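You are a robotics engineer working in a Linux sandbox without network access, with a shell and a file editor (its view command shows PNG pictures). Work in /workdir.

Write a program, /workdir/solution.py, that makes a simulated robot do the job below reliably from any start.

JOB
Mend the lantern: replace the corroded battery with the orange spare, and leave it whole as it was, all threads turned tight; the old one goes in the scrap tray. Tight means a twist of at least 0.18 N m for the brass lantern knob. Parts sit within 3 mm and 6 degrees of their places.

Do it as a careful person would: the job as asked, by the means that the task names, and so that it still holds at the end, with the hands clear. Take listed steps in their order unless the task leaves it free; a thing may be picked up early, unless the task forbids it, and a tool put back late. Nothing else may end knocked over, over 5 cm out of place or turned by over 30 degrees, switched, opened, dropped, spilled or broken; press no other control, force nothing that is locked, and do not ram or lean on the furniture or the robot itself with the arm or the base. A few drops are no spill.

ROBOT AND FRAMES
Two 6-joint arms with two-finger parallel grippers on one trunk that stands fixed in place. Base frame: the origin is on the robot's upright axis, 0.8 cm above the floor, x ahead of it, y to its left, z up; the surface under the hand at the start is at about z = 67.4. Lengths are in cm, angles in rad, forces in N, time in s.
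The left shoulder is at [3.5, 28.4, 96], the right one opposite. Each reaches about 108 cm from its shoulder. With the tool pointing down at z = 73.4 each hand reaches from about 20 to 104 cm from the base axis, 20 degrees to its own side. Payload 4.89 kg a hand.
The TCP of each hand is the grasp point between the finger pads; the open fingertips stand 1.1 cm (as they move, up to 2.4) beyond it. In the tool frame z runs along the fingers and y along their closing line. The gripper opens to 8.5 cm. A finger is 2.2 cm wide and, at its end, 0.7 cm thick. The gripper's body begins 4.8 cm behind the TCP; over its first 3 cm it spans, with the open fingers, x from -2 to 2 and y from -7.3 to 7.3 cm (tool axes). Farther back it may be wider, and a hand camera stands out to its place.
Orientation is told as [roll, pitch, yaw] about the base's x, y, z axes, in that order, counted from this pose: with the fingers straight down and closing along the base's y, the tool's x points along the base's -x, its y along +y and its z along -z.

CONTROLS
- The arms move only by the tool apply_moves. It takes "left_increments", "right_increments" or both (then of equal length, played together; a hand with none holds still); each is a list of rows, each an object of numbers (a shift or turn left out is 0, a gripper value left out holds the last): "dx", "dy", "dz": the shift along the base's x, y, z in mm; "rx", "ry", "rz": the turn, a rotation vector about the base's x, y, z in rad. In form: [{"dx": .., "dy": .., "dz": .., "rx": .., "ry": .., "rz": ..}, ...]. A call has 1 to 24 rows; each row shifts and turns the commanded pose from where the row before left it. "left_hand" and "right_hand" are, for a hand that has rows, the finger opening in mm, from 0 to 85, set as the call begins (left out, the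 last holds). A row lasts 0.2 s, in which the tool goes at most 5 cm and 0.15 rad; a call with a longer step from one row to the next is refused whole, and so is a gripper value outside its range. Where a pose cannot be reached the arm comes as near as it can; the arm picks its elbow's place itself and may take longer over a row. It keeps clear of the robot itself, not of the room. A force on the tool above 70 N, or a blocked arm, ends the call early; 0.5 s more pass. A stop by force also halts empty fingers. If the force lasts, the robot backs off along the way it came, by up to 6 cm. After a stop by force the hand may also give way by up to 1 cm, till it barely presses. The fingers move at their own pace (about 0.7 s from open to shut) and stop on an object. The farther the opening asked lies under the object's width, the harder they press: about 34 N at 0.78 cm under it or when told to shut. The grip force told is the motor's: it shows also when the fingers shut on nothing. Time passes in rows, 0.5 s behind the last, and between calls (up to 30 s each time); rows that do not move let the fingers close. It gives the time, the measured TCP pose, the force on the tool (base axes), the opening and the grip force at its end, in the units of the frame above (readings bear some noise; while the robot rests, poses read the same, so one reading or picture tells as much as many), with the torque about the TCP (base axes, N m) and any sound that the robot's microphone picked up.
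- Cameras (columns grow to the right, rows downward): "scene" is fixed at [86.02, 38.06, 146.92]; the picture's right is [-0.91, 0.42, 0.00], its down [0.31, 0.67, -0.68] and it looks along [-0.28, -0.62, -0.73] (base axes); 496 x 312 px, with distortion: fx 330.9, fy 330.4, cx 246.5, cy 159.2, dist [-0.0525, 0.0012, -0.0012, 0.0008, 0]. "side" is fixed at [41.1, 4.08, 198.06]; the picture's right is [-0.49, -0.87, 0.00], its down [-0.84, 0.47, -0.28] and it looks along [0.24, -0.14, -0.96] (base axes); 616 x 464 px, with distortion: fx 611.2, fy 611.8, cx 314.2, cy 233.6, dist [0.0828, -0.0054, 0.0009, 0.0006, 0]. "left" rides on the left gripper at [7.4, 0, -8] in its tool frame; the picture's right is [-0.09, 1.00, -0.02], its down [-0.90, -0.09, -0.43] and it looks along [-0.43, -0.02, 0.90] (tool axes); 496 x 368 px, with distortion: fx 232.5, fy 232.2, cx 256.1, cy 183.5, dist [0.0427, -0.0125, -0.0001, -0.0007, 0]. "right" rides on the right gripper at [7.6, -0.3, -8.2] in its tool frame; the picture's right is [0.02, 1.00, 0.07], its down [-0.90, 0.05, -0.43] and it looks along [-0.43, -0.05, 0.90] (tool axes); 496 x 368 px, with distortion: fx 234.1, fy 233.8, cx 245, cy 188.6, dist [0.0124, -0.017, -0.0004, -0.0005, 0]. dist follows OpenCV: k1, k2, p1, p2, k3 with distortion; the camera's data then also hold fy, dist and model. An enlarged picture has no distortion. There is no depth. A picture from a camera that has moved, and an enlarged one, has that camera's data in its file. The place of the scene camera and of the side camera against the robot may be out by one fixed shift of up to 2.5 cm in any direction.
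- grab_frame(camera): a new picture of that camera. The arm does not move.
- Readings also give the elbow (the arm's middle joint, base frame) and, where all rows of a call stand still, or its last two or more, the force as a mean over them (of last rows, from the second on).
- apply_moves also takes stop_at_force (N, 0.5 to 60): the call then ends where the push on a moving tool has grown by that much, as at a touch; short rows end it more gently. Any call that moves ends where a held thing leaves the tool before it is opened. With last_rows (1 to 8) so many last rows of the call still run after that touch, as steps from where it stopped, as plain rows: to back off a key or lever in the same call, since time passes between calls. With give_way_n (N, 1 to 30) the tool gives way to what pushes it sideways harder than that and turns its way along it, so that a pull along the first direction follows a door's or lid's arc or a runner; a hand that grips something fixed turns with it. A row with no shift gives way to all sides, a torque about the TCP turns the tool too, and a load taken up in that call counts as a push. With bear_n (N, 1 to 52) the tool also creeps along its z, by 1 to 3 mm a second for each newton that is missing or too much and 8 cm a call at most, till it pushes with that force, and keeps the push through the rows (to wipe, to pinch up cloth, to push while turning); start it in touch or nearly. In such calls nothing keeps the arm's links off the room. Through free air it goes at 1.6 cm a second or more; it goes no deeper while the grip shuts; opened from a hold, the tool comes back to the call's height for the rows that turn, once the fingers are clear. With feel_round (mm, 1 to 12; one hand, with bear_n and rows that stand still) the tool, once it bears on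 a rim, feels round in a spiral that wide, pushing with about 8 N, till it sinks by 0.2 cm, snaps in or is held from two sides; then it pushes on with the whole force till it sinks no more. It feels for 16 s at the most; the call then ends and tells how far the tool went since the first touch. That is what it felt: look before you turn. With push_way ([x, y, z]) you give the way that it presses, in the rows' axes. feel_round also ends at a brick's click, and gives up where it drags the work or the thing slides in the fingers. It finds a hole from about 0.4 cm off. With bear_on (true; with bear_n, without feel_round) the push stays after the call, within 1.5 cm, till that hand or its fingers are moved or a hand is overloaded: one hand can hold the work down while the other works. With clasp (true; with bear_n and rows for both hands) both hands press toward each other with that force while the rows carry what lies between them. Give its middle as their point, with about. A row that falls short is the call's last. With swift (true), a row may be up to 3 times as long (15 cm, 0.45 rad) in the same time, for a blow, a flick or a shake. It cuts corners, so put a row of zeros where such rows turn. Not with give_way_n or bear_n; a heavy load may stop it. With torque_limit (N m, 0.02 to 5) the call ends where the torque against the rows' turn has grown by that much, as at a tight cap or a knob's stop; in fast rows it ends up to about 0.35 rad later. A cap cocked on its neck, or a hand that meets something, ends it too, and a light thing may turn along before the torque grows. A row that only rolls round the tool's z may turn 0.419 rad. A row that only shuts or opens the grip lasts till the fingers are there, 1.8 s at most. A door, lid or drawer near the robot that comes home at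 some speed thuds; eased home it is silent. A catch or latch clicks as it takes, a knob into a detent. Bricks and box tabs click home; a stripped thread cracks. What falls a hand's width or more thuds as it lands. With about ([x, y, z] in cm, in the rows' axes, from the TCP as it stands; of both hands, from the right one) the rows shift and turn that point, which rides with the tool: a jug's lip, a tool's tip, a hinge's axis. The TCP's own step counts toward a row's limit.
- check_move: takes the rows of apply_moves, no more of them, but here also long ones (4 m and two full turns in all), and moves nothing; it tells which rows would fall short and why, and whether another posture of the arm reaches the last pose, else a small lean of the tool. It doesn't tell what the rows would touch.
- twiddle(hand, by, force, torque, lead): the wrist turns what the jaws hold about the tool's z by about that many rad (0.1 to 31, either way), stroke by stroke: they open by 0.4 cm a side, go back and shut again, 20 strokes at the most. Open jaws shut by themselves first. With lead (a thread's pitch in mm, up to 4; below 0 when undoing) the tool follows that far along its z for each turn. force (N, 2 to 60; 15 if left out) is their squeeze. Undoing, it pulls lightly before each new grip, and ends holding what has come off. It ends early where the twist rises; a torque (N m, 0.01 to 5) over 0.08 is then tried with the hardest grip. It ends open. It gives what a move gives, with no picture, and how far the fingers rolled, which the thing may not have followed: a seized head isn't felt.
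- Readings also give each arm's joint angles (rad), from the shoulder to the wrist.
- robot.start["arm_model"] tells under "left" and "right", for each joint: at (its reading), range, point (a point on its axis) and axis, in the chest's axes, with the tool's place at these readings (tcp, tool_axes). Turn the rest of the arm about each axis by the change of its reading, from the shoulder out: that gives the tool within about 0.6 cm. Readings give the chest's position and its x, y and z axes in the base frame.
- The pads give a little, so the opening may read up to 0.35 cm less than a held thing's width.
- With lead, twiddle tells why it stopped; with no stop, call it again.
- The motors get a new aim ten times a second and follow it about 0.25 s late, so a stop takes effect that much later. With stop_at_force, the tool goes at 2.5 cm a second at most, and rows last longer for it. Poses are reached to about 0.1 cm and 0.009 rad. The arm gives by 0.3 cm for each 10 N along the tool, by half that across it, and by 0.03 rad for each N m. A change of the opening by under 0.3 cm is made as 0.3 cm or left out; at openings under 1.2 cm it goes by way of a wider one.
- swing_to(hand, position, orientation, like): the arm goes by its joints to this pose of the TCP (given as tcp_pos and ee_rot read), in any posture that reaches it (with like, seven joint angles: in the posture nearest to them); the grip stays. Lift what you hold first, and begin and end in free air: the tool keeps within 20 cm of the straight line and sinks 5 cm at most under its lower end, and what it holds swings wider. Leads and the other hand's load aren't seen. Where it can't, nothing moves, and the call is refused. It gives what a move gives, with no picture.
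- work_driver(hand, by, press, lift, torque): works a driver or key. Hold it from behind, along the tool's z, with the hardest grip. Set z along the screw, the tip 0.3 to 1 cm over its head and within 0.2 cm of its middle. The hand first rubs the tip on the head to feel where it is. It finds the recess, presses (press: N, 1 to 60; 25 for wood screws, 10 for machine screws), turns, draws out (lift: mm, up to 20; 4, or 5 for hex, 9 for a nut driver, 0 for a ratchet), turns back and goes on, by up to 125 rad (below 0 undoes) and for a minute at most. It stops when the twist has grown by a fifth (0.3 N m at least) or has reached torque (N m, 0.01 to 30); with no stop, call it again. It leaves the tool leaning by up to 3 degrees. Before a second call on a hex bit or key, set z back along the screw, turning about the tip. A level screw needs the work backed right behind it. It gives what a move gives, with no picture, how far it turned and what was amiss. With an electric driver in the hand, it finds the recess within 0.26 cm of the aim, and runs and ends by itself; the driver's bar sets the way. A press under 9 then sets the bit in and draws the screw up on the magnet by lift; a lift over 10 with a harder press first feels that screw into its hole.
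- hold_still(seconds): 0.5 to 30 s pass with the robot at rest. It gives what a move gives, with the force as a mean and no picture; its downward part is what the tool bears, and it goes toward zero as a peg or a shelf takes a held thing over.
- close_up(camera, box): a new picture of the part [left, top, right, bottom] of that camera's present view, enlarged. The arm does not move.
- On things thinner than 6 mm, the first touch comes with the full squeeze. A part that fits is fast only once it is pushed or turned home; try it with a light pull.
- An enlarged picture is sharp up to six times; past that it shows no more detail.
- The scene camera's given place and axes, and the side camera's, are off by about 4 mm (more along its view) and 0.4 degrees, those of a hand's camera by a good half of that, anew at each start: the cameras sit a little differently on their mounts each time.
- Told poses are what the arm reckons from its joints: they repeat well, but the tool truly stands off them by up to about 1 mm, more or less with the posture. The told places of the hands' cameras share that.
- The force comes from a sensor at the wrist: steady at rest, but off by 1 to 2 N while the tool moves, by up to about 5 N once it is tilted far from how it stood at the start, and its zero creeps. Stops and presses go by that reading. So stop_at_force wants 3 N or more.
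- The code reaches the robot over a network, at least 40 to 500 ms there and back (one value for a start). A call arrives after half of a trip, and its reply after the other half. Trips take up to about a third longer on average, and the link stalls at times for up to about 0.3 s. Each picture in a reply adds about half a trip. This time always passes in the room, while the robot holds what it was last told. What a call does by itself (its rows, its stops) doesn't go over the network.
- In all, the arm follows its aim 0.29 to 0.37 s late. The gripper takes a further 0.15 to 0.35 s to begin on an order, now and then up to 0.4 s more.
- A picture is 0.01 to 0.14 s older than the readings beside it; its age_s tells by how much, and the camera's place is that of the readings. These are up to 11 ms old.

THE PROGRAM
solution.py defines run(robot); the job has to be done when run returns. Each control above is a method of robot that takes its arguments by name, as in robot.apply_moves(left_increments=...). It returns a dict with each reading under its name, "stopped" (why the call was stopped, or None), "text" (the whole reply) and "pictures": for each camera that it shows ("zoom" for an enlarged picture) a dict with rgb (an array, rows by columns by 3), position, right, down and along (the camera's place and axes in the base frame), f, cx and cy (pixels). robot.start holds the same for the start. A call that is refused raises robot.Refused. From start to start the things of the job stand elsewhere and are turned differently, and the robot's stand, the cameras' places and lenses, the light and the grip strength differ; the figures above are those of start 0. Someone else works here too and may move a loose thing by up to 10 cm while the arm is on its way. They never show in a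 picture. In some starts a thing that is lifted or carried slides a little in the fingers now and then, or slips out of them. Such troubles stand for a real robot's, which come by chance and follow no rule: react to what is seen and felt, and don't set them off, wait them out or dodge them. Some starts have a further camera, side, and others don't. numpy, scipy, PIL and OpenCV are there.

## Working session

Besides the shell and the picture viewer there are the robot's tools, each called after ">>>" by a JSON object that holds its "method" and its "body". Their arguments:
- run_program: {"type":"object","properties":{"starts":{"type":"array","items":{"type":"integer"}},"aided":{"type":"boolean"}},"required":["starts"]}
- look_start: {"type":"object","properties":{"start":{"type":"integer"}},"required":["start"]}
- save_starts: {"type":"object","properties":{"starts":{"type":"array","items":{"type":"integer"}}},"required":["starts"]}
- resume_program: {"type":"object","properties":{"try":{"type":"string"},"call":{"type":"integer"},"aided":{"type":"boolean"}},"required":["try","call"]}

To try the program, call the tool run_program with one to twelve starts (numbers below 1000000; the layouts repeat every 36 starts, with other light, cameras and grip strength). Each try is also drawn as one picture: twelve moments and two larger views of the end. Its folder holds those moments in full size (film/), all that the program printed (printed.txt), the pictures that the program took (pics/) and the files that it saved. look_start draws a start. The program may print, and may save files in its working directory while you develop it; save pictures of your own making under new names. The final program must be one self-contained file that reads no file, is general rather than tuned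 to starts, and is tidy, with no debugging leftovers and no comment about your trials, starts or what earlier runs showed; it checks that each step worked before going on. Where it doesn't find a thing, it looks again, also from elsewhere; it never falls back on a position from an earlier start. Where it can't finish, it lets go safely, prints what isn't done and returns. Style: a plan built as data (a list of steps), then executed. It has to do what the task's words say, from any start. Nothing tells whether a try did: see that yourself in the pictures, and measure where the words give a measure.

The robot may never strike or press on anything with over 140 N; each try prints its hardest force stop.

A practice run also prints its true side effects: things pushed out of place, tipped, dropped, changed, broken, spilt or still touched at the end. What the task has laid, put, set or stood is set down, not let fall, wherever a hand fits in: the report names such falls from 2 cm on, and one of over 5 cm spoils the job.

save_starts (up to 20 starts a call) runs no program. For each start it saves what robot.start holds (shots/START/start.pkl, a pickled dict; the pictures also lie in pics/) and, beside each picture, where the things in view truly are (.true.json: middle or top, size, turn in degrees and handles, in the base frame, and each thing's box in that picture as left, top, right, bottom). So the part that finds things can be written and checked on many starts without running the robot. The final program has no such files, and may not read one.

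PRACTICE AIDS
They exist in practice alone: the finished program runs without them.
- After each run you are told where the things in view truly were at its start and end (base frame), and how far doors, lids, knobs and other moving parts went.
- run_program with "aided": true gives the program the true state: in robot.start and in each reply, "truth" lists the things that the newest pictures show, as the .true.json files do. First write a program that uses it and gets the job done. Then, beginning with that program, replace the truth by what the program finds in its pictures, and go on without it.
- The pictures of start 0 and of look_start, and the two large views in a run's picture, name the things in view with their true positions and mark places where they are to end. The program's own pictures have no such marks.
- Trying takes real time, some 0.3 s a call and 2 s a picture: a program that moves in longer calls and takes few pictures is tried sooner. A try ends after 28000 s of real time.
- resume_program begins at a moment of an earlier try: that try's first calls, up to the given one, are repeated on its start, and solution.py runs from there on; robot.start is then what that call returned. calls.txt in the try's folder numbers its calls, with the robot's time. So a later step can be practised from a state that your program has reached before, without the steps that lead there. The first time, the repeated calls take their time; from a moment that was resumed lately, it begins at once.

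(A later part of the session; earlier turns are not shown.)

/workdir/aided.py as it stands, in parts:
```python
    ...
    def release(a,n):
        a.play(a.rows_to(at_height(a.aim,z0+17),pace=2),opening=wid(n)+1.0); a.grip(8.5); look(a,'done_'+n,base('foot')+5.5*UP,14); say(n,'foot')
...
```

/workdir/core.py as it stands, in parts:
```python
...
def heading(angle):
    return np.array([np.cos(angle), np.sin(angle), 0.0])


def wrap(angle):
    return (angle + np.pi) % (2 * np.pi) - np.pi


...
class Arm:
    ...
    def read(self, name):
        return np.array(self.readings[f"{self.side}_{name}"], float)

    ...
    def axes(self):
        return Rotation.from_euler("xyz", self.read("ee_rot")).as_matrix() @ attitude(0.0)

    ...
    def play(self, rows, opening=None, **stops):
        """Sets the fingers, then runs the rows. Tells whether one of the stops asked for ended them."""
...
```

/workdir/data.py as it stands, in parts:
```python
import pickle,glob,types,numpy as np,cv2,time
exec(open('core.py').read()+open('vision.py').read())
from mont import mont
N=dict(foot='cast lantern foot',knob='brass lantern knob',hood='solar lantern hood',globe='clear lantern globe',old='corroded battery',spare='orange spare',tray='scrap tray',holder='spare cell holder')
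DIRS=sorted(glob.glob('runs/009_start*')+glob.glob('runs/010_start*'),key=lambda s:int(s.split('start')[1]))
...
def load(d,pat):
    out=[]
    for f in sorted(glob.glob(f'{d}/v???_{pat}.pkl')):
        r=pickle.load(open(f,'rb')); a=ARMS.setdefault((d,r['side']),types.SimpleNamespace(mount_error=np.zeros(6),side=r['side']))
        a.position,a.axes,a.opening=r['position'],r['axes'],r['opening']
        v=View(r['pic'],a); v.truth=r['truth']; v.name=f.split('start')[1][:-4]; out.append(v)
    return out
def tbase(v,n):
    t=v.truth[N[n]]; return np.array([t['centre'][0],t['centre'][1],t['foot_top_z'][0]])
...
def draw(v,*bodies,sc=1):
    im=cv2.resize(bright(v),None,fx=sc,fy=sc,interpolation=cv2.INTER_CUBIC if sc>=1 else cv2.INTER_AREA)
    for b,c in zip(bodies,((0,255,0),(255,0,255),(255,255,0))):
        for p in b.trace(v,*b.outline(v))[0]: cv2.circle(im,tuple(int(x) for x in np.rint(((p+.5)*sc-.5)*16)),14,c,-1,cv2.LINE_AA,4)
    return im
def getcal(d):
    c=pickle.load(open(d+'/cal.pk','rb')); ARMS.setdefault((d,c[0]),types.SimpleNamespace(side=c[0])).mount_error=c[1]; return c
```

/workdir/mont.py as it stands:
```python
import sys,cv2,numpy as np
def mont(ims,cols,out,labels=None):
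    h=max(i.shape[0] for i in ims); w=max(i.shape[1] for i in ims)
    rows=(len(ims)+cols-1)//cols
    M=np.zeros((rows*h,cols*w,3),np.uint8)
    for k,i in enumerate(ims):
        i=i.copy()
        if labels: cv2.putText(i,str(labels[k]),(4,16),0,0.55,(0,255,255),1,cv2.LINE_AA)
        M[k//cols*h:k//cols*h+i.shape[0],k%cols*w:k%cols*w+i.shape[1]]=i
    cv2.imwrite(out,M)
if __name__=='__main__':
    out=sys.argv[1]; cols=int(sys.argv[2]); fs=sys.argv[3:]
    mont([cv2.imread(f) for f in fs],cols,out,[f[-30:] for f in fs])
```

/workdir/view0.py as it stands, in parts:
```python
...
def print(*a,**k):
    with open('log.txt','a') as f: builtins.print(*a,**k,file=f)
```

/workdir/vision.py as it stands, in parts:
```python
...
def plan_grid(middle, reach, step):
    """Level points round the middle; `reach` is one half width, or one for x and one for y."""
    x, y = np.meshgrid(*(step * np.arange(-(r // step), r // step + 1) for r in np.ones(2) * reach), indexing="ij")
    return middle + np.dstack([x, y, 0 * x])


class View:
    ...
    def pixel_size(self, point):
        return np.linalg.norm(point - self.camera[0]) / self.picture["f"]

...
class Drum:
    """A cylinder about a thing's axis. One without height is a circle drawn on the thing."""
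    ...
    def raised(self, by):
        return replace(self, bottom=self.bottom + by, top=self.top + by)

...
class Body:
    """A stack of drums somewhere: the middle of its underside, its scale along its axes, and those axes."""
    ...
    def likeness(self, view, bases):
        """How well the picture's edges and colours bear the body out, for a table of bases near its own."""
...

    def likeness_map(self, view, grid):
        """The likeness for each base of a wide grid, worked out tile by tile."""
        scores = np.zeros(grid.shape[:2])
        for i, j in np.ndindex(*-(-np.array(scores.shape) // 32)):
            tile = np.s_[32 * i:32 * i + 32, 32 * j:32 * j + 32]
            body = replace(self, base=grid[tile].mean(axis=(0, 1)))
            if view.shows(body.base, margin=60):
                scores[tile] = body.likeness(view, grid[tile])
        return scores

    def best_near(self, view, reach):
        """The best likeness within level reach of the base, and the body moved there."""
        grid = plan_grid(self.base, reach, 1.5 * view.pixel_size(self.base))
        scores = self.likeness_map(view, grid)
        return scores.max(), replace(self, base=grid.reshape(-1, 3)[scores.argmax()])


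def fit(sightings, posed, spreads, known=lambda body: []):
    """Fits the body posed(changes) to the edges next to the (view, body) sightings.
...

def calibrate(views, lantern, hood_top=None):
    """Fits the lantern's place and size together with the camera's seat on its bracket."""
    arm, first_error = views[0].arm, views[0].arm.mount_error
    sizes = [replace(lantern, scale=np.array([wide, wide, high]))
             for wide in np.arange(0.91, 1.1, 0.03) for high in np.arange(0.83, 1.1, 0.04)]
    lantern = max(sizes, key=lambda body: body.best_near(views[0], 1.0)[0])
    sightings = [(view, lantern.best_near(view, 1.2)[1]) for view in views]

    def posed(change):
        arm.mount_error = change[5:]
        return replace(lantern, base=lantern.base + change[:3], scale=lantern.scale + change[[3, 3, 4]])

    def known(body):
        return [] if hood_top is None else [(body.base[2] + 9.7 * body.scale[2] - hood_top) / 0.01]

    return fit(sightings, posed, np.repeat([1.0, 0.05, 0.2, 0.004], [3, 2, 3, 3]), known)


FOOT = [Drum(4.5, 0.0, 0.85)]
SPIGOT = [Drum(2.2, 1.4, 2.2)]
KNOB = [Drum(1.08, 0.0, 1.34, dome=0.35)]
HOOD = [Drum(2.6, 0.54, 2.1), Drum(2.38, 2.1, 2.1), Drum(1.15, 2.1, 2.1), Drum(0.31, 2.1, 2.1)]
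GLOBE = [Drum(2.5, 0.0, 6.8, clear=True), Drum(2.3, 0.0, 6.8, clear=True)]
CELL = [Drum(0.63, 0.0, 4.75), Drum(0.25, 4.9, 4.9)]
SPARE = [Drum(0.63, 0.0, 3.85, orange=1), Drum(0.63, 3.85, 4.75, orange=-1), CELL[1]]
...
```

```bash
cd /workdir
grep -B3 -A6 'left the tool' runs/*/log.txt runs/*/printed.txt | cut -c1-330 | head -30
cat > t7.py <<'E'
from data import *
ims=[];nm=[];E=[];Gm=[]
SPIGOT=[Drum(2.17,1.4,2.2)]; SOCKET=[Drum(0.84,2.2,4.27)]
for d in DIRS:
    side,err,base,scale,off=getcal(d); out=''
    for v in load(d,'pick_*_lantern')+load(d,'fit_*')+load(d,'done_*'):
        B=tbase(v,'foot')+off; b=Body(FOOT,B+[.2,.2,0],scale)
        s,b=b.best_near(v,1.5); f=fit([(v,b)],lambda c:replace(b,base=b.base+c),np.array([1,1,1e-3])); E.append(((f.base-B)@v.tool_axes)[:2]); out+=' %.2f(%d,%d)'%(s,*(E[-1]*100))
    print(d[-2:],out); out=''
    for v in load(d,'pick_old_lantern')+load(d,'empty')+load(d,'fit_spare')+load(d,'done_spare'):
        B=tbase(v,'foot')+off; ang=np.radians(v.truth[N['foot']]['yaw']+180)
        dr=SOCKET+([x.raised(2.6) for x in CELL] if 'pick' in v.name or 'done' in v.name else [])
        A=ang+np.arange(0,6.28,0.04); R=np.array([[B+r*scale[0]*heading(a) for a in A] for r in(1.15,1.22,1.29)]); S=Body(dr,B,scale).likeness(v,R).max(0)
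        b=Body(dr,R[1,S.argmax()],scale); s,b=b.best_near(v,.3)
        f=fit([(v,b)],lambda c:replace(b,base=b.base+c[:3],scale=scale*(1+c[[3,3,4]])),np.array([1,1,1e-3,.1,1e-4]))
        rel=f.base-B; out+=' | %.2f/%.2f r%.2f t%.2f R%.3f'%(S[abs(wrap(A-ang))<.15].max(),S[abs(wrap(A-ang))>.4].max(),rel@heading(ang)/scale[0],rel@heading(ang+1.571),f.scale[0]/scale[0]*SOCKET[0].radius)
        sp=Body(SPIGOT,B,scale); sp=fit([(v,sp)],lambda c:replace(sp,base=B+c[:3],scale=scale*(1+c[[3,3,4]])),np.array([.01,.01,1,.1,1e-4])); Gm.append([sp.scale[0]/scale[0]*SPIGOT[0].radius,sp.base[2]-B[2]])
        if len(ims)<12: ims.append(draw(v,f,sp,sc=2)[130:-230,300:-300]); nm.append(v.name)
    print('    ',out)
print(np.mean(E,0),np.std(E,0),np.median(Gm,0)); mont(ims,4,'v/a.png',nm)
E
python3 -W ignore t7.py
```

```text
runs/010_start3/log.txt-  fit hood True 0.03
runs/010_start3/log.txt-   T hood [79.5, 34.6, 75.8] y-72.0 t0 | foot [79.6, 34.6, 72.9] y-70.0 t0
runs/010_start3/log.txt-  hand knob a [ 0.   -0.02  2.15] tilt 0 w 2.13 t 310.1
runs/010_start3/log.txt:   !! 312.7 ['heard: thud', 'stopped in row 10 (left hand): the held thing left the tool; the commanded pose is now the measured one']
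--
runs/010_start3/printed.txt-    ~~~~~~^^^^^^^^^^^^^^^^^^^^^^^^^^^^^^^^^^^^^^^^^^^^^^^^^^^^^^^^^^^^^^^^^^^^^^^^^^^^^^^^^^^^^^^^^^^^^^^^^^^^^^^^^^^^^^^^^
runs/010_start3/printed.txt-  File "solution.py", line 150, in play
runs/010_start3/printed.txt-    raise Trouble(f"the {self.side} arm was stopped: {reply['stopped']}")
runs/010_start3/printed.txt:<run_path>.Trouble: the left arm was stopped: stopped in row 10 (left hand): the held thing left the tool; the commanded pose is now the measured one
runs/010_start3/printed.txt-
t1  0.47(-3,-4) 0.59(-2,-3) 0.56(4,2) 0.56(6,4) 0.56(-1,-5) 0.48(-5,0) 0.46(3,1) 0.59(6,5) 0.58(-4,-5) 0.49(-3,-3) 0.46(1,1)
      | 0.42/0.09 r1.27 t-0.02 R0.839 | 0.49/0.15 r1.27 t-0.03 R0.848 | 0.49/0.15 r1.28 t-0.04 R0.847 | 0.40/0.10 r1.27 t-0.04 R0.836
t2  0.47(4,-4) 0.52(4,-4) 0.59(-1,-6) 0.59(-3,-6) 0.55(6,0) 0.46(3,-1) 0.45(-4,-1) 0.59(-2,-7) 0.54(4,-2) 0.46(1,0) 0.48(1,-6)
      | 0.38/0.13 r1.20 t0.07 R0.842 | 0.49/0.18 r1.18 t0.06 R0.844 | 0.40/0.16 r1.22 t0.05 R0.836
t3  0.47(0,-8) 0.54(-1,-1) 0.55(0,3) 0.55(-9,9) 0.56(-6,-3) 0.51(0,-8) 0.59(-9,3) 0.56(0,-7) 0.47(-2,-3)
      | 0.36/0.08 r1.24 t-0.03 R0.841 | 0.55/0.18 r1.18 t-0.09 R0.848 | 0.55/0.15 r1.14 t-0.09 R0.846 | 0.36/0.08 r1.13 t-0.03 R0.840
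t4  0.45(5,-1) 0.54(7,-4) 0.56(2,-8) 0.53(-3,0) 0.54(7,0) 0.46(5,0) 0.45(-5,3) 0.55(4,-4) 0.55(4,1) 0.46(6,0) 0.48(0,-6)
      | 0.36/0.08 r1.28 t0.10 R0.825 | 0.53/0.15 r1.18 t0.03 R0.846 | 0.52/0.14 r1.19 t0.01 R0.841 | 0.40/0.09 r1.28 t0.02 R0.833
t5  0.48(1,2) 0.53(2,2) 0.59(1,1) 0.59(0,1) 0.54(2,6) 0.53(1,4) 0.45(-8,0) 0.61(0,-1) 0.55(1,2) 0.48(4,7) 0.44(-2,1)
      | 0.41/0.08 r1.27 t-0.02 R0.843 | 0.58/0.16 r1.23 t-0.01 R0.852 | 0.58/0.15 r1.24 t-0.02 R0.851 | 0.42/0.09 r1.24 t0.02 R0.838
t6  0.48(-6,2) 0.54(-5,1) 0.57(-1,-2) 0.53(0,2) 0.56(-5,-3) 0.51(-4,-2) 0.47(6,0) 0.57(2,4) 0.55(-2,-3) 0.48(-4,-3) 0.46(-2,-3)
      | 0.44/0.08 r1.22 t0.04 R0.832 | 0.51/0.17 r1.22 t-0.02 R0.849 | 0.49/0.17 r1.23 t-0.03 R0.845 | 0.40/0.11 r1.29 t-0.05 R0.818
t7  0.51(3,6) 0.57(1,3) 0.61(1,-7)
      | 0.38/0.09 r1.27 t0.07 R0.838 | 0.54/0.15 r1.26 t0.03 R0.849
t8  0.45(3,-5) 0.48(5,-4) 0.55(-5,0) 0.53(-6,0) 0.50(6,-4) 0.48(2,-3) 0.43(0,11) 0.57(-3,0) 0.49(2,-3) 0.46(6,0) 0.47(6,-5)
      | 0.38/0.09 r1.17 t0.02 R0.840 | 0.55/0.13 r1.16 t0.01 R0.844 | 0.54/0.15 r1.16 t0.01 R0.843 | 0.39/0.08 r1.22 t-0.00 R0.828
t9  0.47(-9,0) 0.56(-7,0) 0.58(2,0)
      | 0.34/0.07 r1.27 t-0.04 R0.841 | 0.52/0.17 r1.25 t-0.02 R0.850
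10  0.46(-3,-7) 0.58(-2,-6) 0.59(1,3) 0.62(2,7) 0.58(-1,-8) 0.51(-2,-8) 0.44(6,2) 0.59(0,6) 0.57(-3,-6) 0.48(-2,-6) 0.48(6,-1)
      | 0.43/0.10 r1.28 t-0.04 R0.843 | 0.51/0.20 r1.24 t-0.07 R0.855 | 0.52/0.17 r1.26 t-0.07 R0.852 | 0.43/0.10 r1.29 t-0.06 R0.829
11  0.46(-3,-3) 0.52(0,-1) 0.55(2,0) 0.57(2,0) 0.53(-1,0) 0.48(0,-1) 0.47(-1,-2) 0.55(3,0) 0.53(-3,0) 0.46(0,3) 0.46(0,1)
      | 0.35/0.09 r1.23 t-0.00 R0.841 | 0.51/0.15 r1.22 t-0.02 R0.841 | 0.50/0.16 r1.24 t-0.02 R0.835 | 0.38/0.08 r1.27 t-0.01 R0.826
12  0.48(-4,-10) 0.57(0,-8) 0.60(-3,9) 0.58(-3,9) 0.58(-1,-10) 0.52(-3,-9) 0.48(7,3) 0.61(-4,10) 0.55(0,-5) 0.49(0,-7) 0.50(5,-6)
      | 0.40/0.09 r1.21 t-0.11 R0.841 | 0.53/0.11 r1.18 t-0.07 R0.850 | 0.52/0.14 r1.19 t-0.09 R0.849 | 0.39/0.08 r1.19 t-0.11 R0.848
13  0.46(-2,-1) 0.55(-4,0) 0.61(0,3) 0.58(0,2) 0.55(-3,0) 0.49(-4,-1) 0.46(1,-2) 0.62(1,0) 0.53(-1,-1) 0.47(-2,-2) 0.49(0,2)
      | 0.42/0.08 r1.24 t-0.04 R0.837 | 0.54/0.17 r1.22 t-0.02 R0.852 | 0.53/0.15 r1.22 t-0.03 R0.848 | 0.38/0.08 r1.27 t0.02 R0.829
14  0.48(6,1) 0.54(6,-5) 0.57(3,-1)
      | 0.43/0.10 r1.29 t0.01 R0.839 | 0.55/0.17 r1.24 t-0.01 R0.848
[ 4.42536911e-06 -1.07030962e-02] [0.04147569 0.04590244] [ 2.18446894 -0.25609217]
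```

View /workdir/v/a.png

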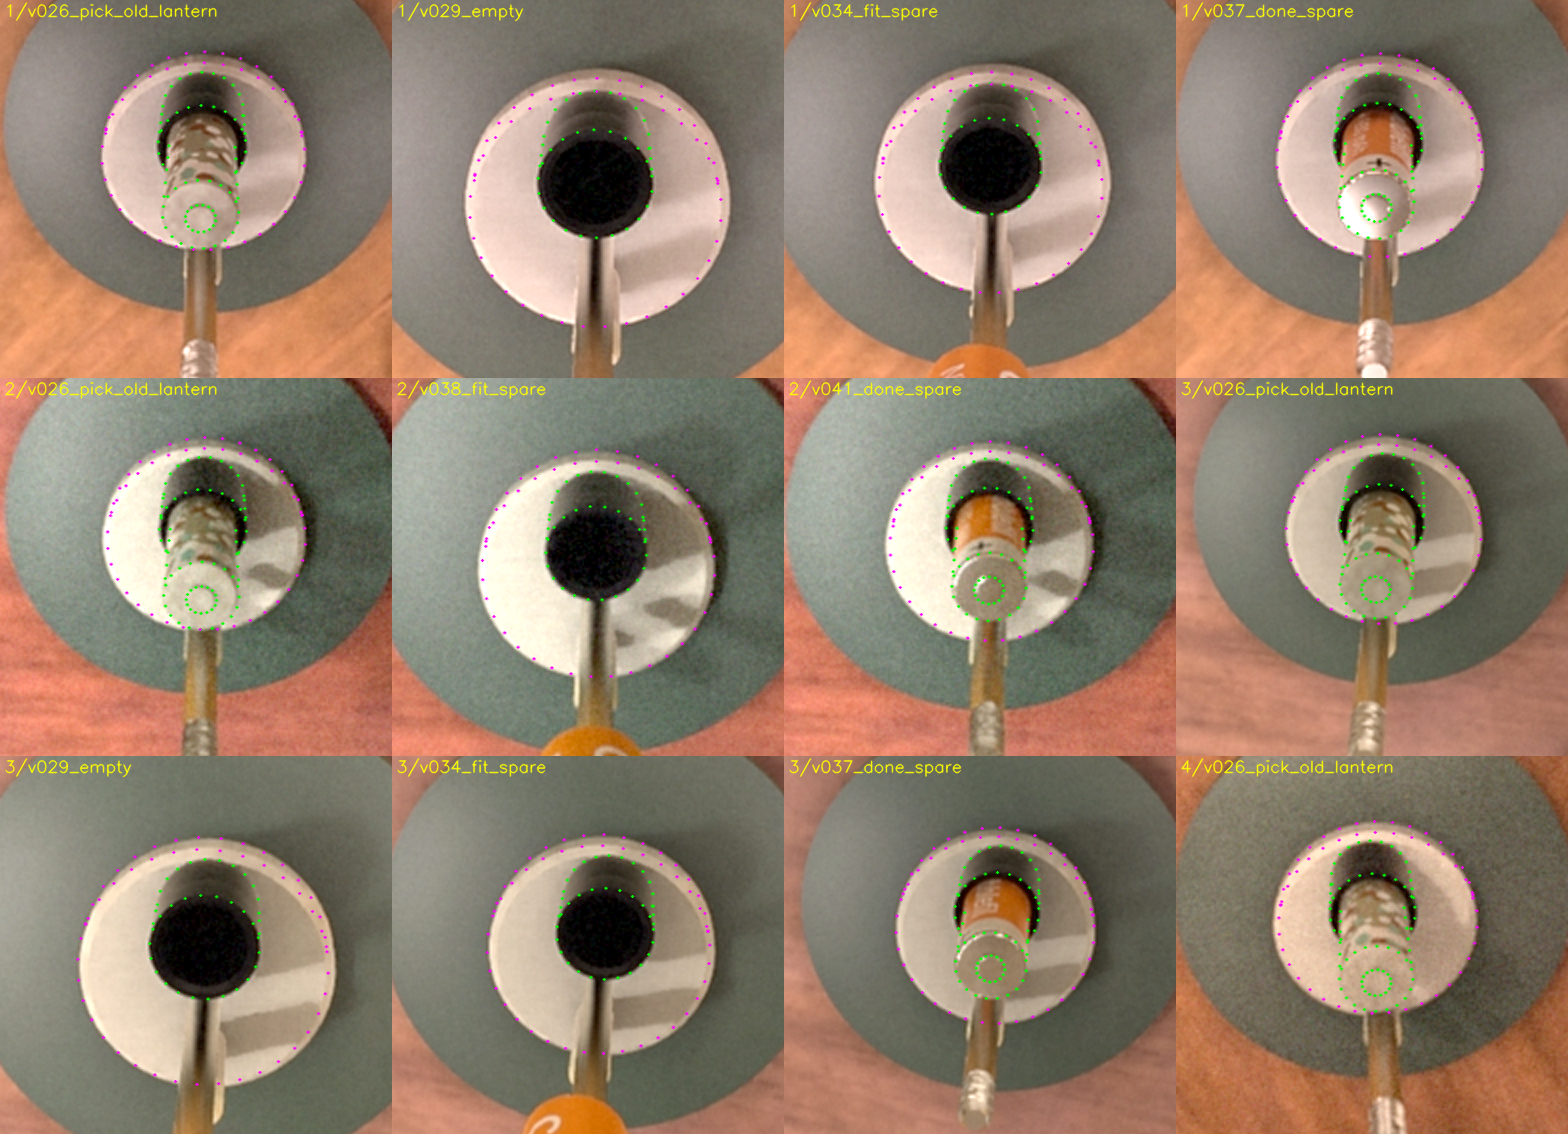

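```bash
cd /workdir && python3 - <<'E'
s=open('vision.py').read()
s=s.replace("SPIGOT = [Drum(2.2, 1.4, 2.2)]","SOCKET = [Drum(0.845, -0.4, 1.67)]")
s=s.replace('''def calibrate(''','''def fit_held(view, body):
    """Fits a body that may have slid and swivelled between the fingers. Gives its likeness too."""
    x, y, z = view.tool_axes.T
    pads = view.tool_place + 1.4 * z

    def posed(change):
        turn = Rotation.from_rotvec(change[2] * y).as_matrix()
        return replace(body, base=pads + turn @ (body.base - pads) + change[0] * x + change[1] * z, axes=turn @ body.axes)

    slides = plan_grid(np.zeros(3), 1.2, 1.5 * view.pixel_size(body.base))
    changes = np.array([slides + [0.0, 0.0, swivel] for swivel in np.linspace(-0.36, 0.36, 25)])
    scores = np.array([posed([0.0, 0.0, table[0, 0, 2]]).likeness_round(view, slides[..., :2] @ [x, z]) for table in changes])
    best = changes.reshape(-1, 3)[np.argmax(scores * (1 - 0.15 * np.tanh(np.linalg.norm(changes * [2, 2, 8], axis=-1))))]
    held = fit([(view, posed(best))], lambda change: posed(best + change), np.array([0.05, 0.05, 0.01]))
    return scores.max(), held


def calibrate(''').replace('''    def likeness_map(''','''    def likeness_round(self, view, shifts):
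        return self.likeness(view, self.base + shifts)

    def likeness_map(''')
open('vision.py','w').write(s)
E
cat > t8.py <<'E'
from data import *
import sys
SH=dict(knob=KNOB,hood=HOOD,globe=GLOBE,spare=SPARE,old=CELL)
for n in sys.argv[1:]:
  ims=[];nm=[];E=[];print(n)
  for d in DIRS:
    side,err,base,scale,off=getcal(d); out=''
    for v in load(d,'hand_%s_*'%n):
        if v.arm.side!=side: continue
        if v.name.endswith('a'): o=(tbase(v,n)+off-v.tool_place)@v.tool_axes*[1,0,1]; A=v.tool_axes.T; out+=' |'
        b=Body(SH[n],v.tool_place+v.tool_axes@o,scale,v.tool_axes@A); s,f=fit_held(v,b)
        e=(f.base-b.base)@v.tool_axes; tl=np.degrees((f.axes[:,2]-b.axes[:,2])@v.tool_axes[:,0]); E.append([e[0],e[2],tl])
        out+=' %.2f(%d,%d,%.1f)'%(s,e[0]*100,e[2]*100,tl)
        if len(ims)<6: ims.append(draw(v,f)); nm.append(v.name)
    print(d[-2:],out)
  print(np.median(E,0),np.std(E,0))
  mont(ims,3,'v/%s.png'%n,nm)
E
export OMP_NUM_THREADS=1; python3 -W ignore t8.py globe hood > /tmp/o1 & python3 -W ignore t8.py spare knob old > /tmp/o2; wait; cat /tmp/o1 /tmp/o2
```

```text
globe
t1  | 0.21(-9,4,0.3) 0.25(9,-6,-0.0) 0.26(3,0,-0.1) | 0.30(3,1,-0.3) 0.27(12,-2,-0.0) 0.24(17,-2,-0.3)
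t2  | 0.20(-48,31,3.5) 0.19(-5,12,-0.1) 0.22(6,-2,-0.4) | 0.20(1,-5,0.0) 0.17(6,0,-0.3) 0.24(-2,-5,0.4)
t3  | 0.23(-15,-1,0.5) 0.27(4,-10,-0.4) 0.28(-2,15,-0.6) | 0.26(2,0,-0.4) 0.28(-6,-2,-0.4) 0.25(-10,0,0.7)
t4  | 0.22(-36,32,1.7) 0.18(10,0,-0.1) 0.20(-5,23,-1.6) | 0.20(4,0,-0.0) 0.17(43,-20,-1.5) 0.21(3,26,-1.2)
t5  | 0.23(-38,7,2.5) 0.25(-5,3,-2.0) 0.25(-12,2,0.5) | 0.29(-3,13,-1.5) 0.26(7,3,-1.5) 0.25(-2,3,0.3)
t6  | 0.24(-11,4,0.4) 0.22(-2,-2,0.1) 0.24(-5,11,-0.0) | 0.24(-4,0,-0.0) 0.24(-2,-11,0.1) 0.24(1,-5,0.2)
t7  | 0.23(0,-2,0.2) 0.23(1,-2,-0.0) 0.24(-14,-7,-0.1)
t8  | 0.21(-2,-3,0.5) 0.20(0,1,-0.2) 0.25(5,-1,-0.0) | 0.23(2,3,-1.5) 0.20(13,5,-1.7) 0.20(2,0,0.3)
t9  | 0.21(-18,-5,1.2) 0.22(-2,-9,-0.1) 0.23(-4,-5,-0.1)
10  | 0.30(-15,10,1.0) 0.26(-1,2,-0.1) 0.25(-2,0,-0.2) | 0.26(0,-2,0.2) 0.25(2,7,-0.3) 0.27(2,-1,0.2)
11  | 0.21(-14,-2,1.4) 0.21(0,-1,-0.2) 0.26(5,3,-0.3) | 0.27(-3,10,-1.9) 0.21(0,-2,0.2) 0.19(-10,16,-1.5)
12  | 0.24(-20,1,1.6) 0.20(5,0,-1.9) 0.25(-2,7,0.1) | 0.24(-6,13,-1.3) 0.20(0,25,-0.8) 0.25(-2,3,0.4)
13  | 0.22(-47,18,3.5) 0.24(2,0,-0.3) 0.27(1,-1,0.0) | 0.27(-26,30,0.0) 0.24(-4,0,0.0) 0.22(0,-2,-0.0)
14  | 0.27(4,-5,-0.4) 0.25(3,-3,-0.0) 0.25(5,2,-0.4)
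[-0.01422003  0.00400044 -0.03645106] [0.13221674 0.09894369 1.00910686]
hood
t1  | 0.32(6,-14,-0.5) 0.40(4,-16,-0.5) 0.49(1,-7,-0.0) | 0.47(1,-7,-0.3) 0.45(-4,-4,-0.1)
t2  | 0.40(4,-5,0.0) 0.44(0,-7,-0.1) 0.44(0,-4,0.0) | 0.41(-1,-3,0.2) 0.44(-2,-4,-0.2)
t3  | 0.39(0,-5,-0.1) 0.45(-2,-6,-0.1) 0.39(-3,1,0.3) | 0.48(-2,-7,-0.1) 0.42(1,-10,-0.6)
t4  | 0.36(6,5,-0.2) 0.41(3,7,-0.2) 0.40(9,-10,-0.5) | 0.45(1,-1,0.1) 0.37(2,-4,-0.3)
t5  | 0.38(16,-13,-0.5) 0.47(8,-5,-0.1) 0.47(10,-7,-0.1) | 0.45(4,-9,-0.3) 0.48(2,-9,-0.4)
t6  | 0.42(5,-2,-0.2) 0.48(3,0,-0.1) 0.47(5,-1,0.1) | 0.44(0,-8,-0.2) 0.37(8,-24,-0.3)
t7  | 0.39(-2,-2,-0.1) 0.44(4,0,-0.0) 0.49(-2,0,-0.1)
t8  | 0.37(2,-3,-0.2) 0.40(0,0,-0.1) 0.42(-2,3,0.0) | 0.43(-2,-3,-0.2) 0.40(-2,-5,-0.2)
t9  | 0.35(-7,-7,0.2) 0.40(-6,-13,-0.1) 0.45(-5,-6,-0.0)
10  | 0.37(0,-1,-0.4) 0.46(-3,2,-0.1) 0.37(2,-4,-0.6) | 0.49(6,-7,-0.2) 0.45(4,-1,0.0)
11  | 0.36(-2,2,0.1) 0.36(2,-3,-0.3) 0.44(-1,3,-0.2) | 0.44(0,-2,-0.2) 0.38(-4,-2,-0.1)
12  | 0.34(6,-18,-1.3) 0.39(7,-4,-1.3) 0.46(5,2,-0.9) | 0.47(-2,-1,0.1) 0.40(-6,-7,-0.2)
13  | 0.37(8,-2,-0.6) 0.40(7,-3,-0.4) 0.51(2,5,0.1) | 0.51(4,-5,-0.2) 0.35(5,-9,-0.3)
14  | 0.36(3,-5,-0.4) 0.35(8,-9,-0.8) 0.40(-2,11,0.3)
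[ 0.01956991 -0.04381324 -0.1571235 ] [0.04776444 0.06042834 0.30707945]
spare
t1  | 0.36(-17,21,-1.8) 0.26(29,-87,13.5) 0.47(-27,49,-1.9)
t2  | 0.39(-23,27,-0.8) 0.46(-21,35,-1.5) 0.43(-21,36,-1.7)
t3  | 0.34(-64,18,5.1) 0.43(-34,34,-1.8) 0.40(-29,32,-1.6)
t4  | 0.40(-50,79,-2.1) 0.42(-34,59,-2.2) 0.42(-52,88,-3.2)
t5  | 0.44(-29,59,-1.8) 0.47(-23,48,-1.8) 0.45(-37,64,-2.5)
t6  | 0.34(-16,22,-0.2) 0.50(-29,57,-1.9) 0.44(-36,69,-2.6)
t7 
t8  | 0.43(-45,95,-2.5) 0.39(-7,29,-0.7) 0.40(2,10,-0.2)
t9 
10  | 0.31(-77,31,6.1) 0.34(-17,9,0.1) 0.22(3,-41,1.5)
11  | 0.31(-3,23,-2.3) 0.28(-21,33,-1.2) 0.33(-19,28,-1.3)
12  | 0.37(-17,17,-0.1) 0.36(-18,35,-1.1) 0.33(-4,5,-0.3)
13  | 0.48(-74,46,5.1) 0.46(-27,51,-1.7) 0.49(-31,57,-1.8)
14 
[-0.23797688  0.34823784 -1.61779968] [0.21493392 0.33800659 3.28236418]
knob
t1  | 0.47(-18,12,-0.1) 0.48(-17,5,-0.8) 0.47(-18,4,0.2) | 0.48(-12,8,-0.3) 0.30(-21,0,0.4) 0.48(-11,11,-0.4)
t2  | 0.37(2,-17,-0.0) 0.44(-12,7,-0.1) 0.37(0,-12,0.2) | 0.37(-10,1,0.1) 0.35(-2,-12,0.5) 0.40(1,-12,-0.2)
t3  | 0.39(-4,0,0.3) 0.41(-5,0,0.2) 0.46(-13,24,-0.8) | 0.49(-14,18,-0.4)
t4  | 0.38(0,6,0.1) 0.42(-2,12,0.9) 0.36(0,17,-0.6) | 0.38(-1,14,-0.1) 0.35(0,0,0.2) 0.41(2,10,-0.2)
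t5  | 0.47(-2,6,-0.4) 0.33(22,-23,-1.7) 0.38(2,8,-0.1) | 0.39(-1,-13,-0.1) 0.42(-16,0,-0.4) 0.42(-13,4,-0.5)
t6  | 0.44(-15,12,-0.4) 0.41(-11,14,-0.3) 0.39(-42,80,-4.7) | 0.42(-16,26,-0.6) 0.33(-7,14,0.4) 0.39(-7,4,-0.1)
t7  | 0.44(-7,9,-0.7) 0.41(-2,-2,-0.4) 0.47(1,0,-0.1)
t8  | 0.39(4,7,-0.3) 0.43(-7,28,-0.9) 0.38(1,17,-0.2) | 0.40(-2,2,0.0) 0.37(9,-14,0.5) 0.37(-8,9,0.0)
t9  | 0.48(1,-12,-0.1) 0.43(-1,-6,-0.3) 0.42(-6,1,-0.4)
10  | 0.44(13,-15,-0.4) 0.50(0,3,-0.5) 0.45(0,-2,-0.1) | 0.45(17,-16,-0.0) 0.43(22,-22,-0.1) 0.44(5,-4,-0.3)
11  | 0.39(1,13,-0.3) 0.34(3,5,-0.2) 0.42(1,14,-0.7) | 0.35(2,-1,-0.7) 0.35(-13,12,0.3) 0.38(0,1,-0.4)
12  | 0.36(0,8,-0.8) 0.40(-5,9,-0.8) 0.46(-7,19,-1.2) | 0.41(0,14,-0.9) 0.37(1,10,-1.5) 0.37(0,15,-1.6)
13  | 0.40(-2,-3,0.0) 0.43(-5,1,-0.1) 0.47(-2,0,-0.4) | 0.43(3,-1,-0.4) 0.39(2,-10,-0.2) 0.45(-3,13,-0.5)
14  | 0.48(-2,0,-0.6) 0.43(-12,5,0.6) 0.45(-9,11,-0.1)
[-0.02395815  0.05025356 -0.25209694] [0.09777496 0.14233733 0.69710634]
old
t1  | 0.39(-62,21,5.2) 0.36(-37,56,-2.8)
t2  | 0.38(-187,81,13.9) 0.33(-15,27,-1.6) 0.27(-14,10,0.6)
t3  | 0.32(-93,26,8.3) 0.29(-21,14,0.6)
t4  | 0.39(-123,52,10.5) 0.34(2,-2,1.5)
t5  | 0.44(-133,65,9.2) 0.39(-51,69,-3.6)
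t6  | 0.37(-113,85,5.6) 0.38(-24,48,-2.5)
t7  | 0.38(-85,33,8.6) 0.39(-87,43,8.0)
t8  | 0.33(40,26,-7.3) 0.36(3,-4,1.3)
t9  | 0.30(40,31,-9.0) 0.29(-19,35,-1.5)
10  | 0.37(-48,20,4.8) 0.33(-15,27,-0.3)
11  | 0.27(79,-53,-2.1) 0.28(-9,10,1.6)
12  | 0.27(-11,112,0.0) 0.33(-16,31,-1.1)
13  | 0.35(-4,13,-0.3) 0.40(-4,13,0.0)
14  | 0.29(35,21,-7.4) 0.33(-12,18,-0.8)
[-0.16667061  0.27069905  0.04987901] [0.5728387  0.31144365 5.43441689]
```

```bash
cd /workdir
python3 - <<'E'
from data import *
for d in DIRS:
    for f in sorted(glob.glob(d+'/v*hand_*.pkl')):
        r=pickle.load(open(f,'rb')); n=f.split('_')[-2]; t=r['truth'][N[n]]; o=(t['centre']-r['position'])@r['axes']
        if f.endswith('a.pkl'): o0=o
        elif abs(o-o0).max()>0.16 or t['tilt']>1: print(f[8:],(o-o0).round(2),t['tilt'])
E
tail -5 runs/010_start3/calls.txt; ls runs/010_start3/film
```

```text
_start7/v024_hand_globe_c.pkl [ 0.06  0.04 -0.36] 0
_start12/v018_hand_hood_b.pkl [0.03 0.01 0.17] 1
_start12/v019_hand_hood_c.pkl [0.09 0.06 0.2 ] 2
_start14/v024_hand_globe_c.pkl [ 0.04 -0.03  0.18] 1
202 307.6 s apply_moves
203 308.5 s apply_moves
204 310.1 s apply_moves
205 310.1 s close_up
206 312.7 s apply_moves
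00_0s.png
01_19s.png
02_41s.png
03_58s.png
04_75s.png
05_98s.png
06_119s.png
07_156s.png
08_186s.png
09_221s.png
10_274s.png
11_313s.png
```

View /workdir/runs/010_start3/film.png

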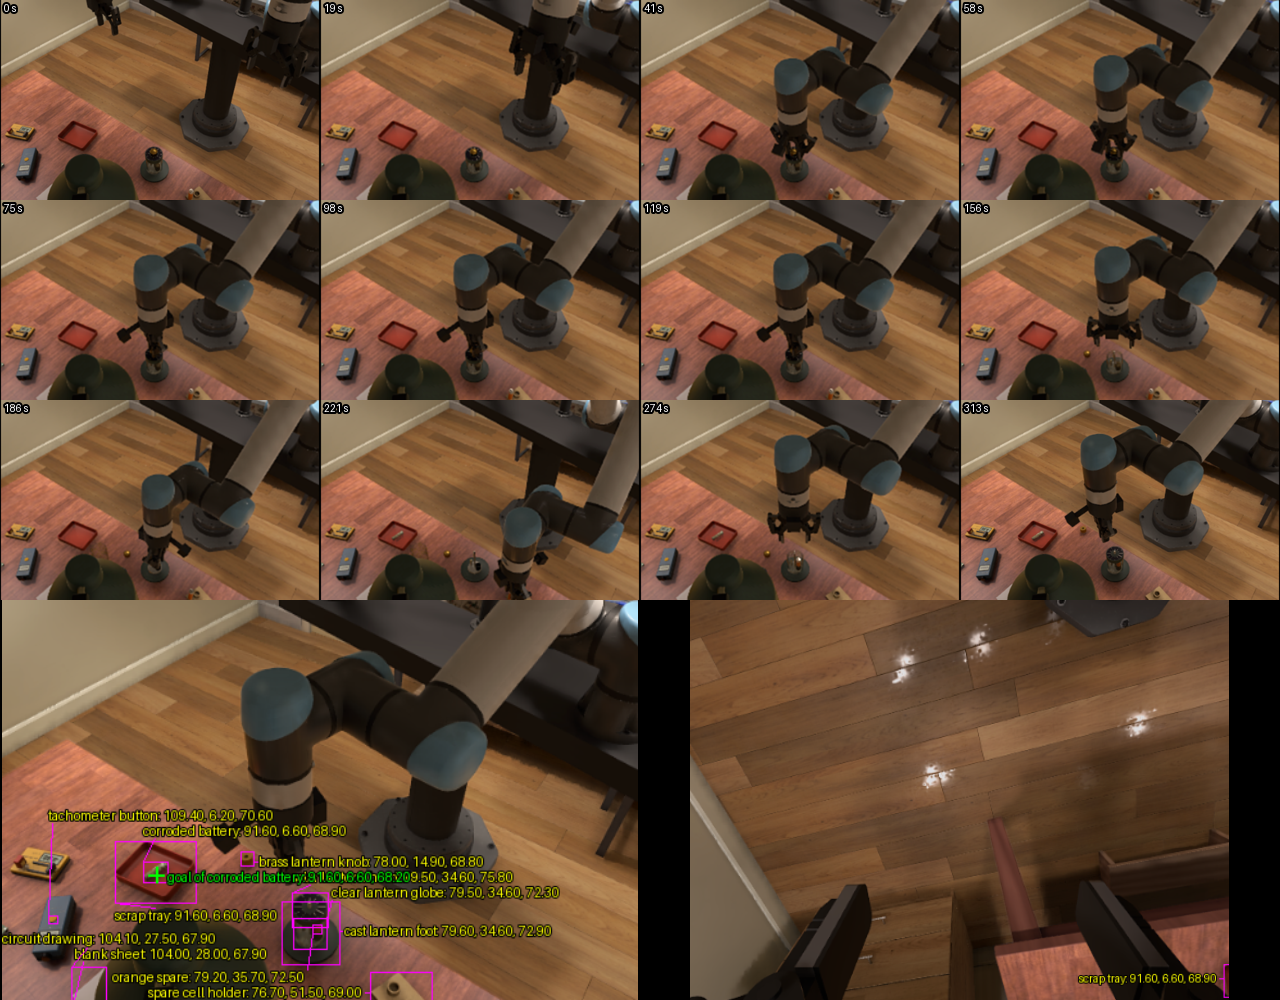

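```bash
cd /workdir
for s in 4 8 12; do echo == $s; grep -E '^undo|^do|tight|fit knob' runs/010_start$s/log.txt | cut -c1-110 | sed -n '1,2p;5,30p'; done; grep -h '!!' runs/010_start12/log.txt | cut -c1-260 | tail -4
```

```text
== 4
undo 0 press 13.9 tw -0.01 z 3.02 pull -4.9 dz 0.01 -15.0 -15.0
undo 1 press 7.2 tw -0.01 z 3.03 pull -4.8 dz 0.00 -14.0 -13.0
undo 4 press 7.2 tw -0.01 z 3.30 pull -0.1 dz 0.26 -13.0 -13.0
  fit knob True 0.06
do 0 False yaw -2.80 press 5.9 tw 0.05 z 3.20 -13.0 -14.0 0
do 1 False yaw -2.80 press 5.4 tw 0.04 z 3.08 -13.0 -14.0 0
do 2 False yaw -2.80 press 5.8 tw 0.04 z 2.94 -14.0 -14.0 0
do 3 False yaw -2.80 press 5.3 tw 0.04 z 2.79 -14.0 -14.0 0
do 4 False yaw -2.80 press 6.9 tw 0.03 z 2.81 -14.0 -14.0 0
do 5 True yaw -2.02 press 0.8 tw -0.05 z 2.79 -11.0 -10.0 0
  tight tw 0.14 push 23.2 z 2.88 aim 1.47 [-2.6  1.2] -12.0 170.0
  tight tw 0.18 push 25.8 z 2.85 aim 1.29 [-0.7  0.1] -13.0 161.0
  tight tw 0.23 push 25.9 z 2.84 aim 1.24 [-0.9 -0.5] -14.0 153.0
  tight tw 0.21 push 26.3 z 2.85 aim 1.19 [ 0.5 -0.9] -19.0 144.0
  tight tw 0.25 push 27.5 z 2.84 aim 1.16 [-0.5 -2.4] -26.0 135.0
  tight tw 0.22 push 25.9 z 2.84 aim 1.18 [-0.7 -2.3] -34.0 127.0
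  tight tw 0.24 push 27.4 z 2.83 aim 1.13 [-1.4  0.2] -41.0 118.0
  tight tw 0.24 push 26.6 z 2.83 aim 1.15 [ 0.3 -0.1] -49.0 110.0
  tight tw 0.21 push 27.3 z 2.82 aim 1.13 [0.8 0.2] -57.0 101.0
  tight tw 0.25 push 27.5 z 2.82 aim 1.15 [-0.3  0.1] -65.0 93.0
  tight tw 0.23 push 25.1 z 2.81 aim 1.17 [-1.6 -2.3] -73.0 84.0
  tight tw 0.22 push 26.9 z 2.81 aim 1.08 [-1.2  0.7] -81.0 76.0
  tight tw 0.24 push 26.9 z 2.78 aim 1.08 [-0.1  0.2] -89.0 67.0
  tight tw 0.23 push 26.9 z 2.78 aim 1.07 [ 0.3 -0.5] -97.0 58.0
== 8
undo 0 press 13.6 tw -0.02 z 2.95 pull -4.9 dz -0.02 -84.0 -84.0
undo 1 press 7.8 tw -0.03 z 3.07 pull -4.8 dz 0.00 -84.0 -84.0
undo 4 press 7.3 tw -0.02 z 3.36 pull -5.0 dz 0.00 -84.0 -84.0
undo 5 press 6.8 tw -0.02 z 3.47 pull -1.2 dz 0.18 -84.0 -84.0
  fit knob True -0.04
do 0 False yaw -2.80 press 5.1 tw 0.03 z 3.27 -84.0 -83.0 0
do 1 False yaw -2.80 press 5.1 tw 0.02 z 3.20 -84.0 -83.0 0
do 2 False yaw -2.80 press 4.7 tw 0.02 z 3.10 -85.0 -84.0 0
do 3 False yaw -2.80 press 6.2 tw 0.03 z 3.06 -86.0 -85.0 0
do 4 False yaw -2.80 press 5.2 tw 0.03 z 2.95 -86.0 -85.0 0
do 5 True yaw -2.79 press -0.3 tw -0.04 z 2.88 -100.0 -99.0 0
  tight tw 0.12 push 20.7 z 2.86 aim 1.51 [0.5 0.1] -102.0 -90.0
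  tight tw 0.23 push 25.1 z 2.84 aim 1.26 [0.  1.1] -106.0 -97.0
  tight tw 0.21 push 24.9 z 2.83 aim 1.21 [ 1.7 -0.1] -114.0 -105.0
  tight tw 0.22 push 27.8 z 2.82 aim 1.15 [-1.   1.5] -122.0 -113.0
  tight tw 0.22 push 26.2 z 2.81 aim 1.21 [-1.7  0.5] -130.0 -121.0
  tight tw 0.22 push 25.8 z 2.80 aim 1.21 [0.4 0.8] -138.0 -130.0
  tight tw 0.25 push 25.9 z 2.80 aim 1.19 [1.5 0.5] -147.0 -138.0
  tight tw 0.23 push 25.1 z 2.79 aim 1.17 [ 0.8 -0.1] -155.0 -147.0
  tight tw 0.24 push 25.6 z 2.77 aim 1.11 [0.6 0. ] -163.0 -155.0
  tight tw 0.21 push 27.5 z 2.76 aim 1.08 [0.1 0. ] -172.0 -164.0
  tight tw 0.19 push 26.0 z 2.76 aim 1.14 [2.1 1.5] 180.0 -172.0
  tight tw 0.22 push 25.8 z 2.75 aim 1.12 [-0.7  0.8] 171.0 179.0
  tight tw 0.22 push 26.8 z 2.75 aim 1.10 [0.  0.9] 163.0 171.0
  tight tw 0.20 push 26.0 z 2.74 aim 1.12 [-0.2  0.6] 155.0 162.0
== 12
undo 0 press 14.7 tw -0.03 z 2.99 pull -5.1 dz 0.00 -114.0 -114.0
undo 1 press 7.7 tw -0.04 z 3.03 pull -5.3 dz 0.00 -113.0 -113.0
undo 4 press 7.7 tw -0.02 z 3.31 pull -5.2 dz 0.00 -113.0 -113.0
undo 5 press 7.8 tw -0.02 z 3.43 pull -7.2 dz 0.02 -113.0 -113.0
undo 6 press 6.2 tw -0.03 z 3.46 pull -0.7 dz 0.24 -113.0 -113.0
  fit knob True 0.07
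do 0 False yaw -2.80 press 6.2 tw 0.04 z 3.40 -113.0 -113.0 0
do 1 False yaw -2.80 press 6.3 tw 0.04 z 3.33 -113.0 -113.0 0
do 2 False yaw -2.80 press 6.0 tw 0.03 z 3.24 -113.0 -113.0 0
do 3 False yaw -2.80 press 6.6 tw 0.03 z 3.17 -113.0 -113.0 0
do 4 False yaw -2.80 press 8.3 tw 0.04 z 3.10 -113.0 -113.0 0
do 5 False yaw -2.80 press 6.2 tw 0.02 z 3.04 -113.0 -113.0 0
do 6 True yaw -1.97 press 1.2 tw -0.11 z 2.99 -107.0 -107.0 0
  tight tw 0.13 push 25.9 z 2.99 aim 1.61 [-6.4  0.6] -108.0 -179.0
  tight tw 0.16 push 25.9 z 2.99 aim 1.55 [-6.7  1.1] -108.0 172.0
  tight tw 0.21 push 27.5 z 2.98 aim 1.49 [-4.2  0.2] -109.0 165.0
  tight tw 0.23 push 27.5 z 2.97 aim 1.50 [-4.   0.4] -109.0 157.0
  tight tw 0.26 push 27.4 z 2.97 aim 1.52 [-3.8  0.2] -109.0 149.0
  tight tw 0.28 push 27.5 z 2.97 aim 1.53 [-3.9  0.1] -109.0 140.0
  tight tw 0.31 push 25.5 z 2.96 aim 1.54 [-3.5  0.2] -110.0 133.0
   !! 377.3 ['stopped in row 14 (left hand): the torque grew by the amount asked; the commanded pose is now the measured one']
```

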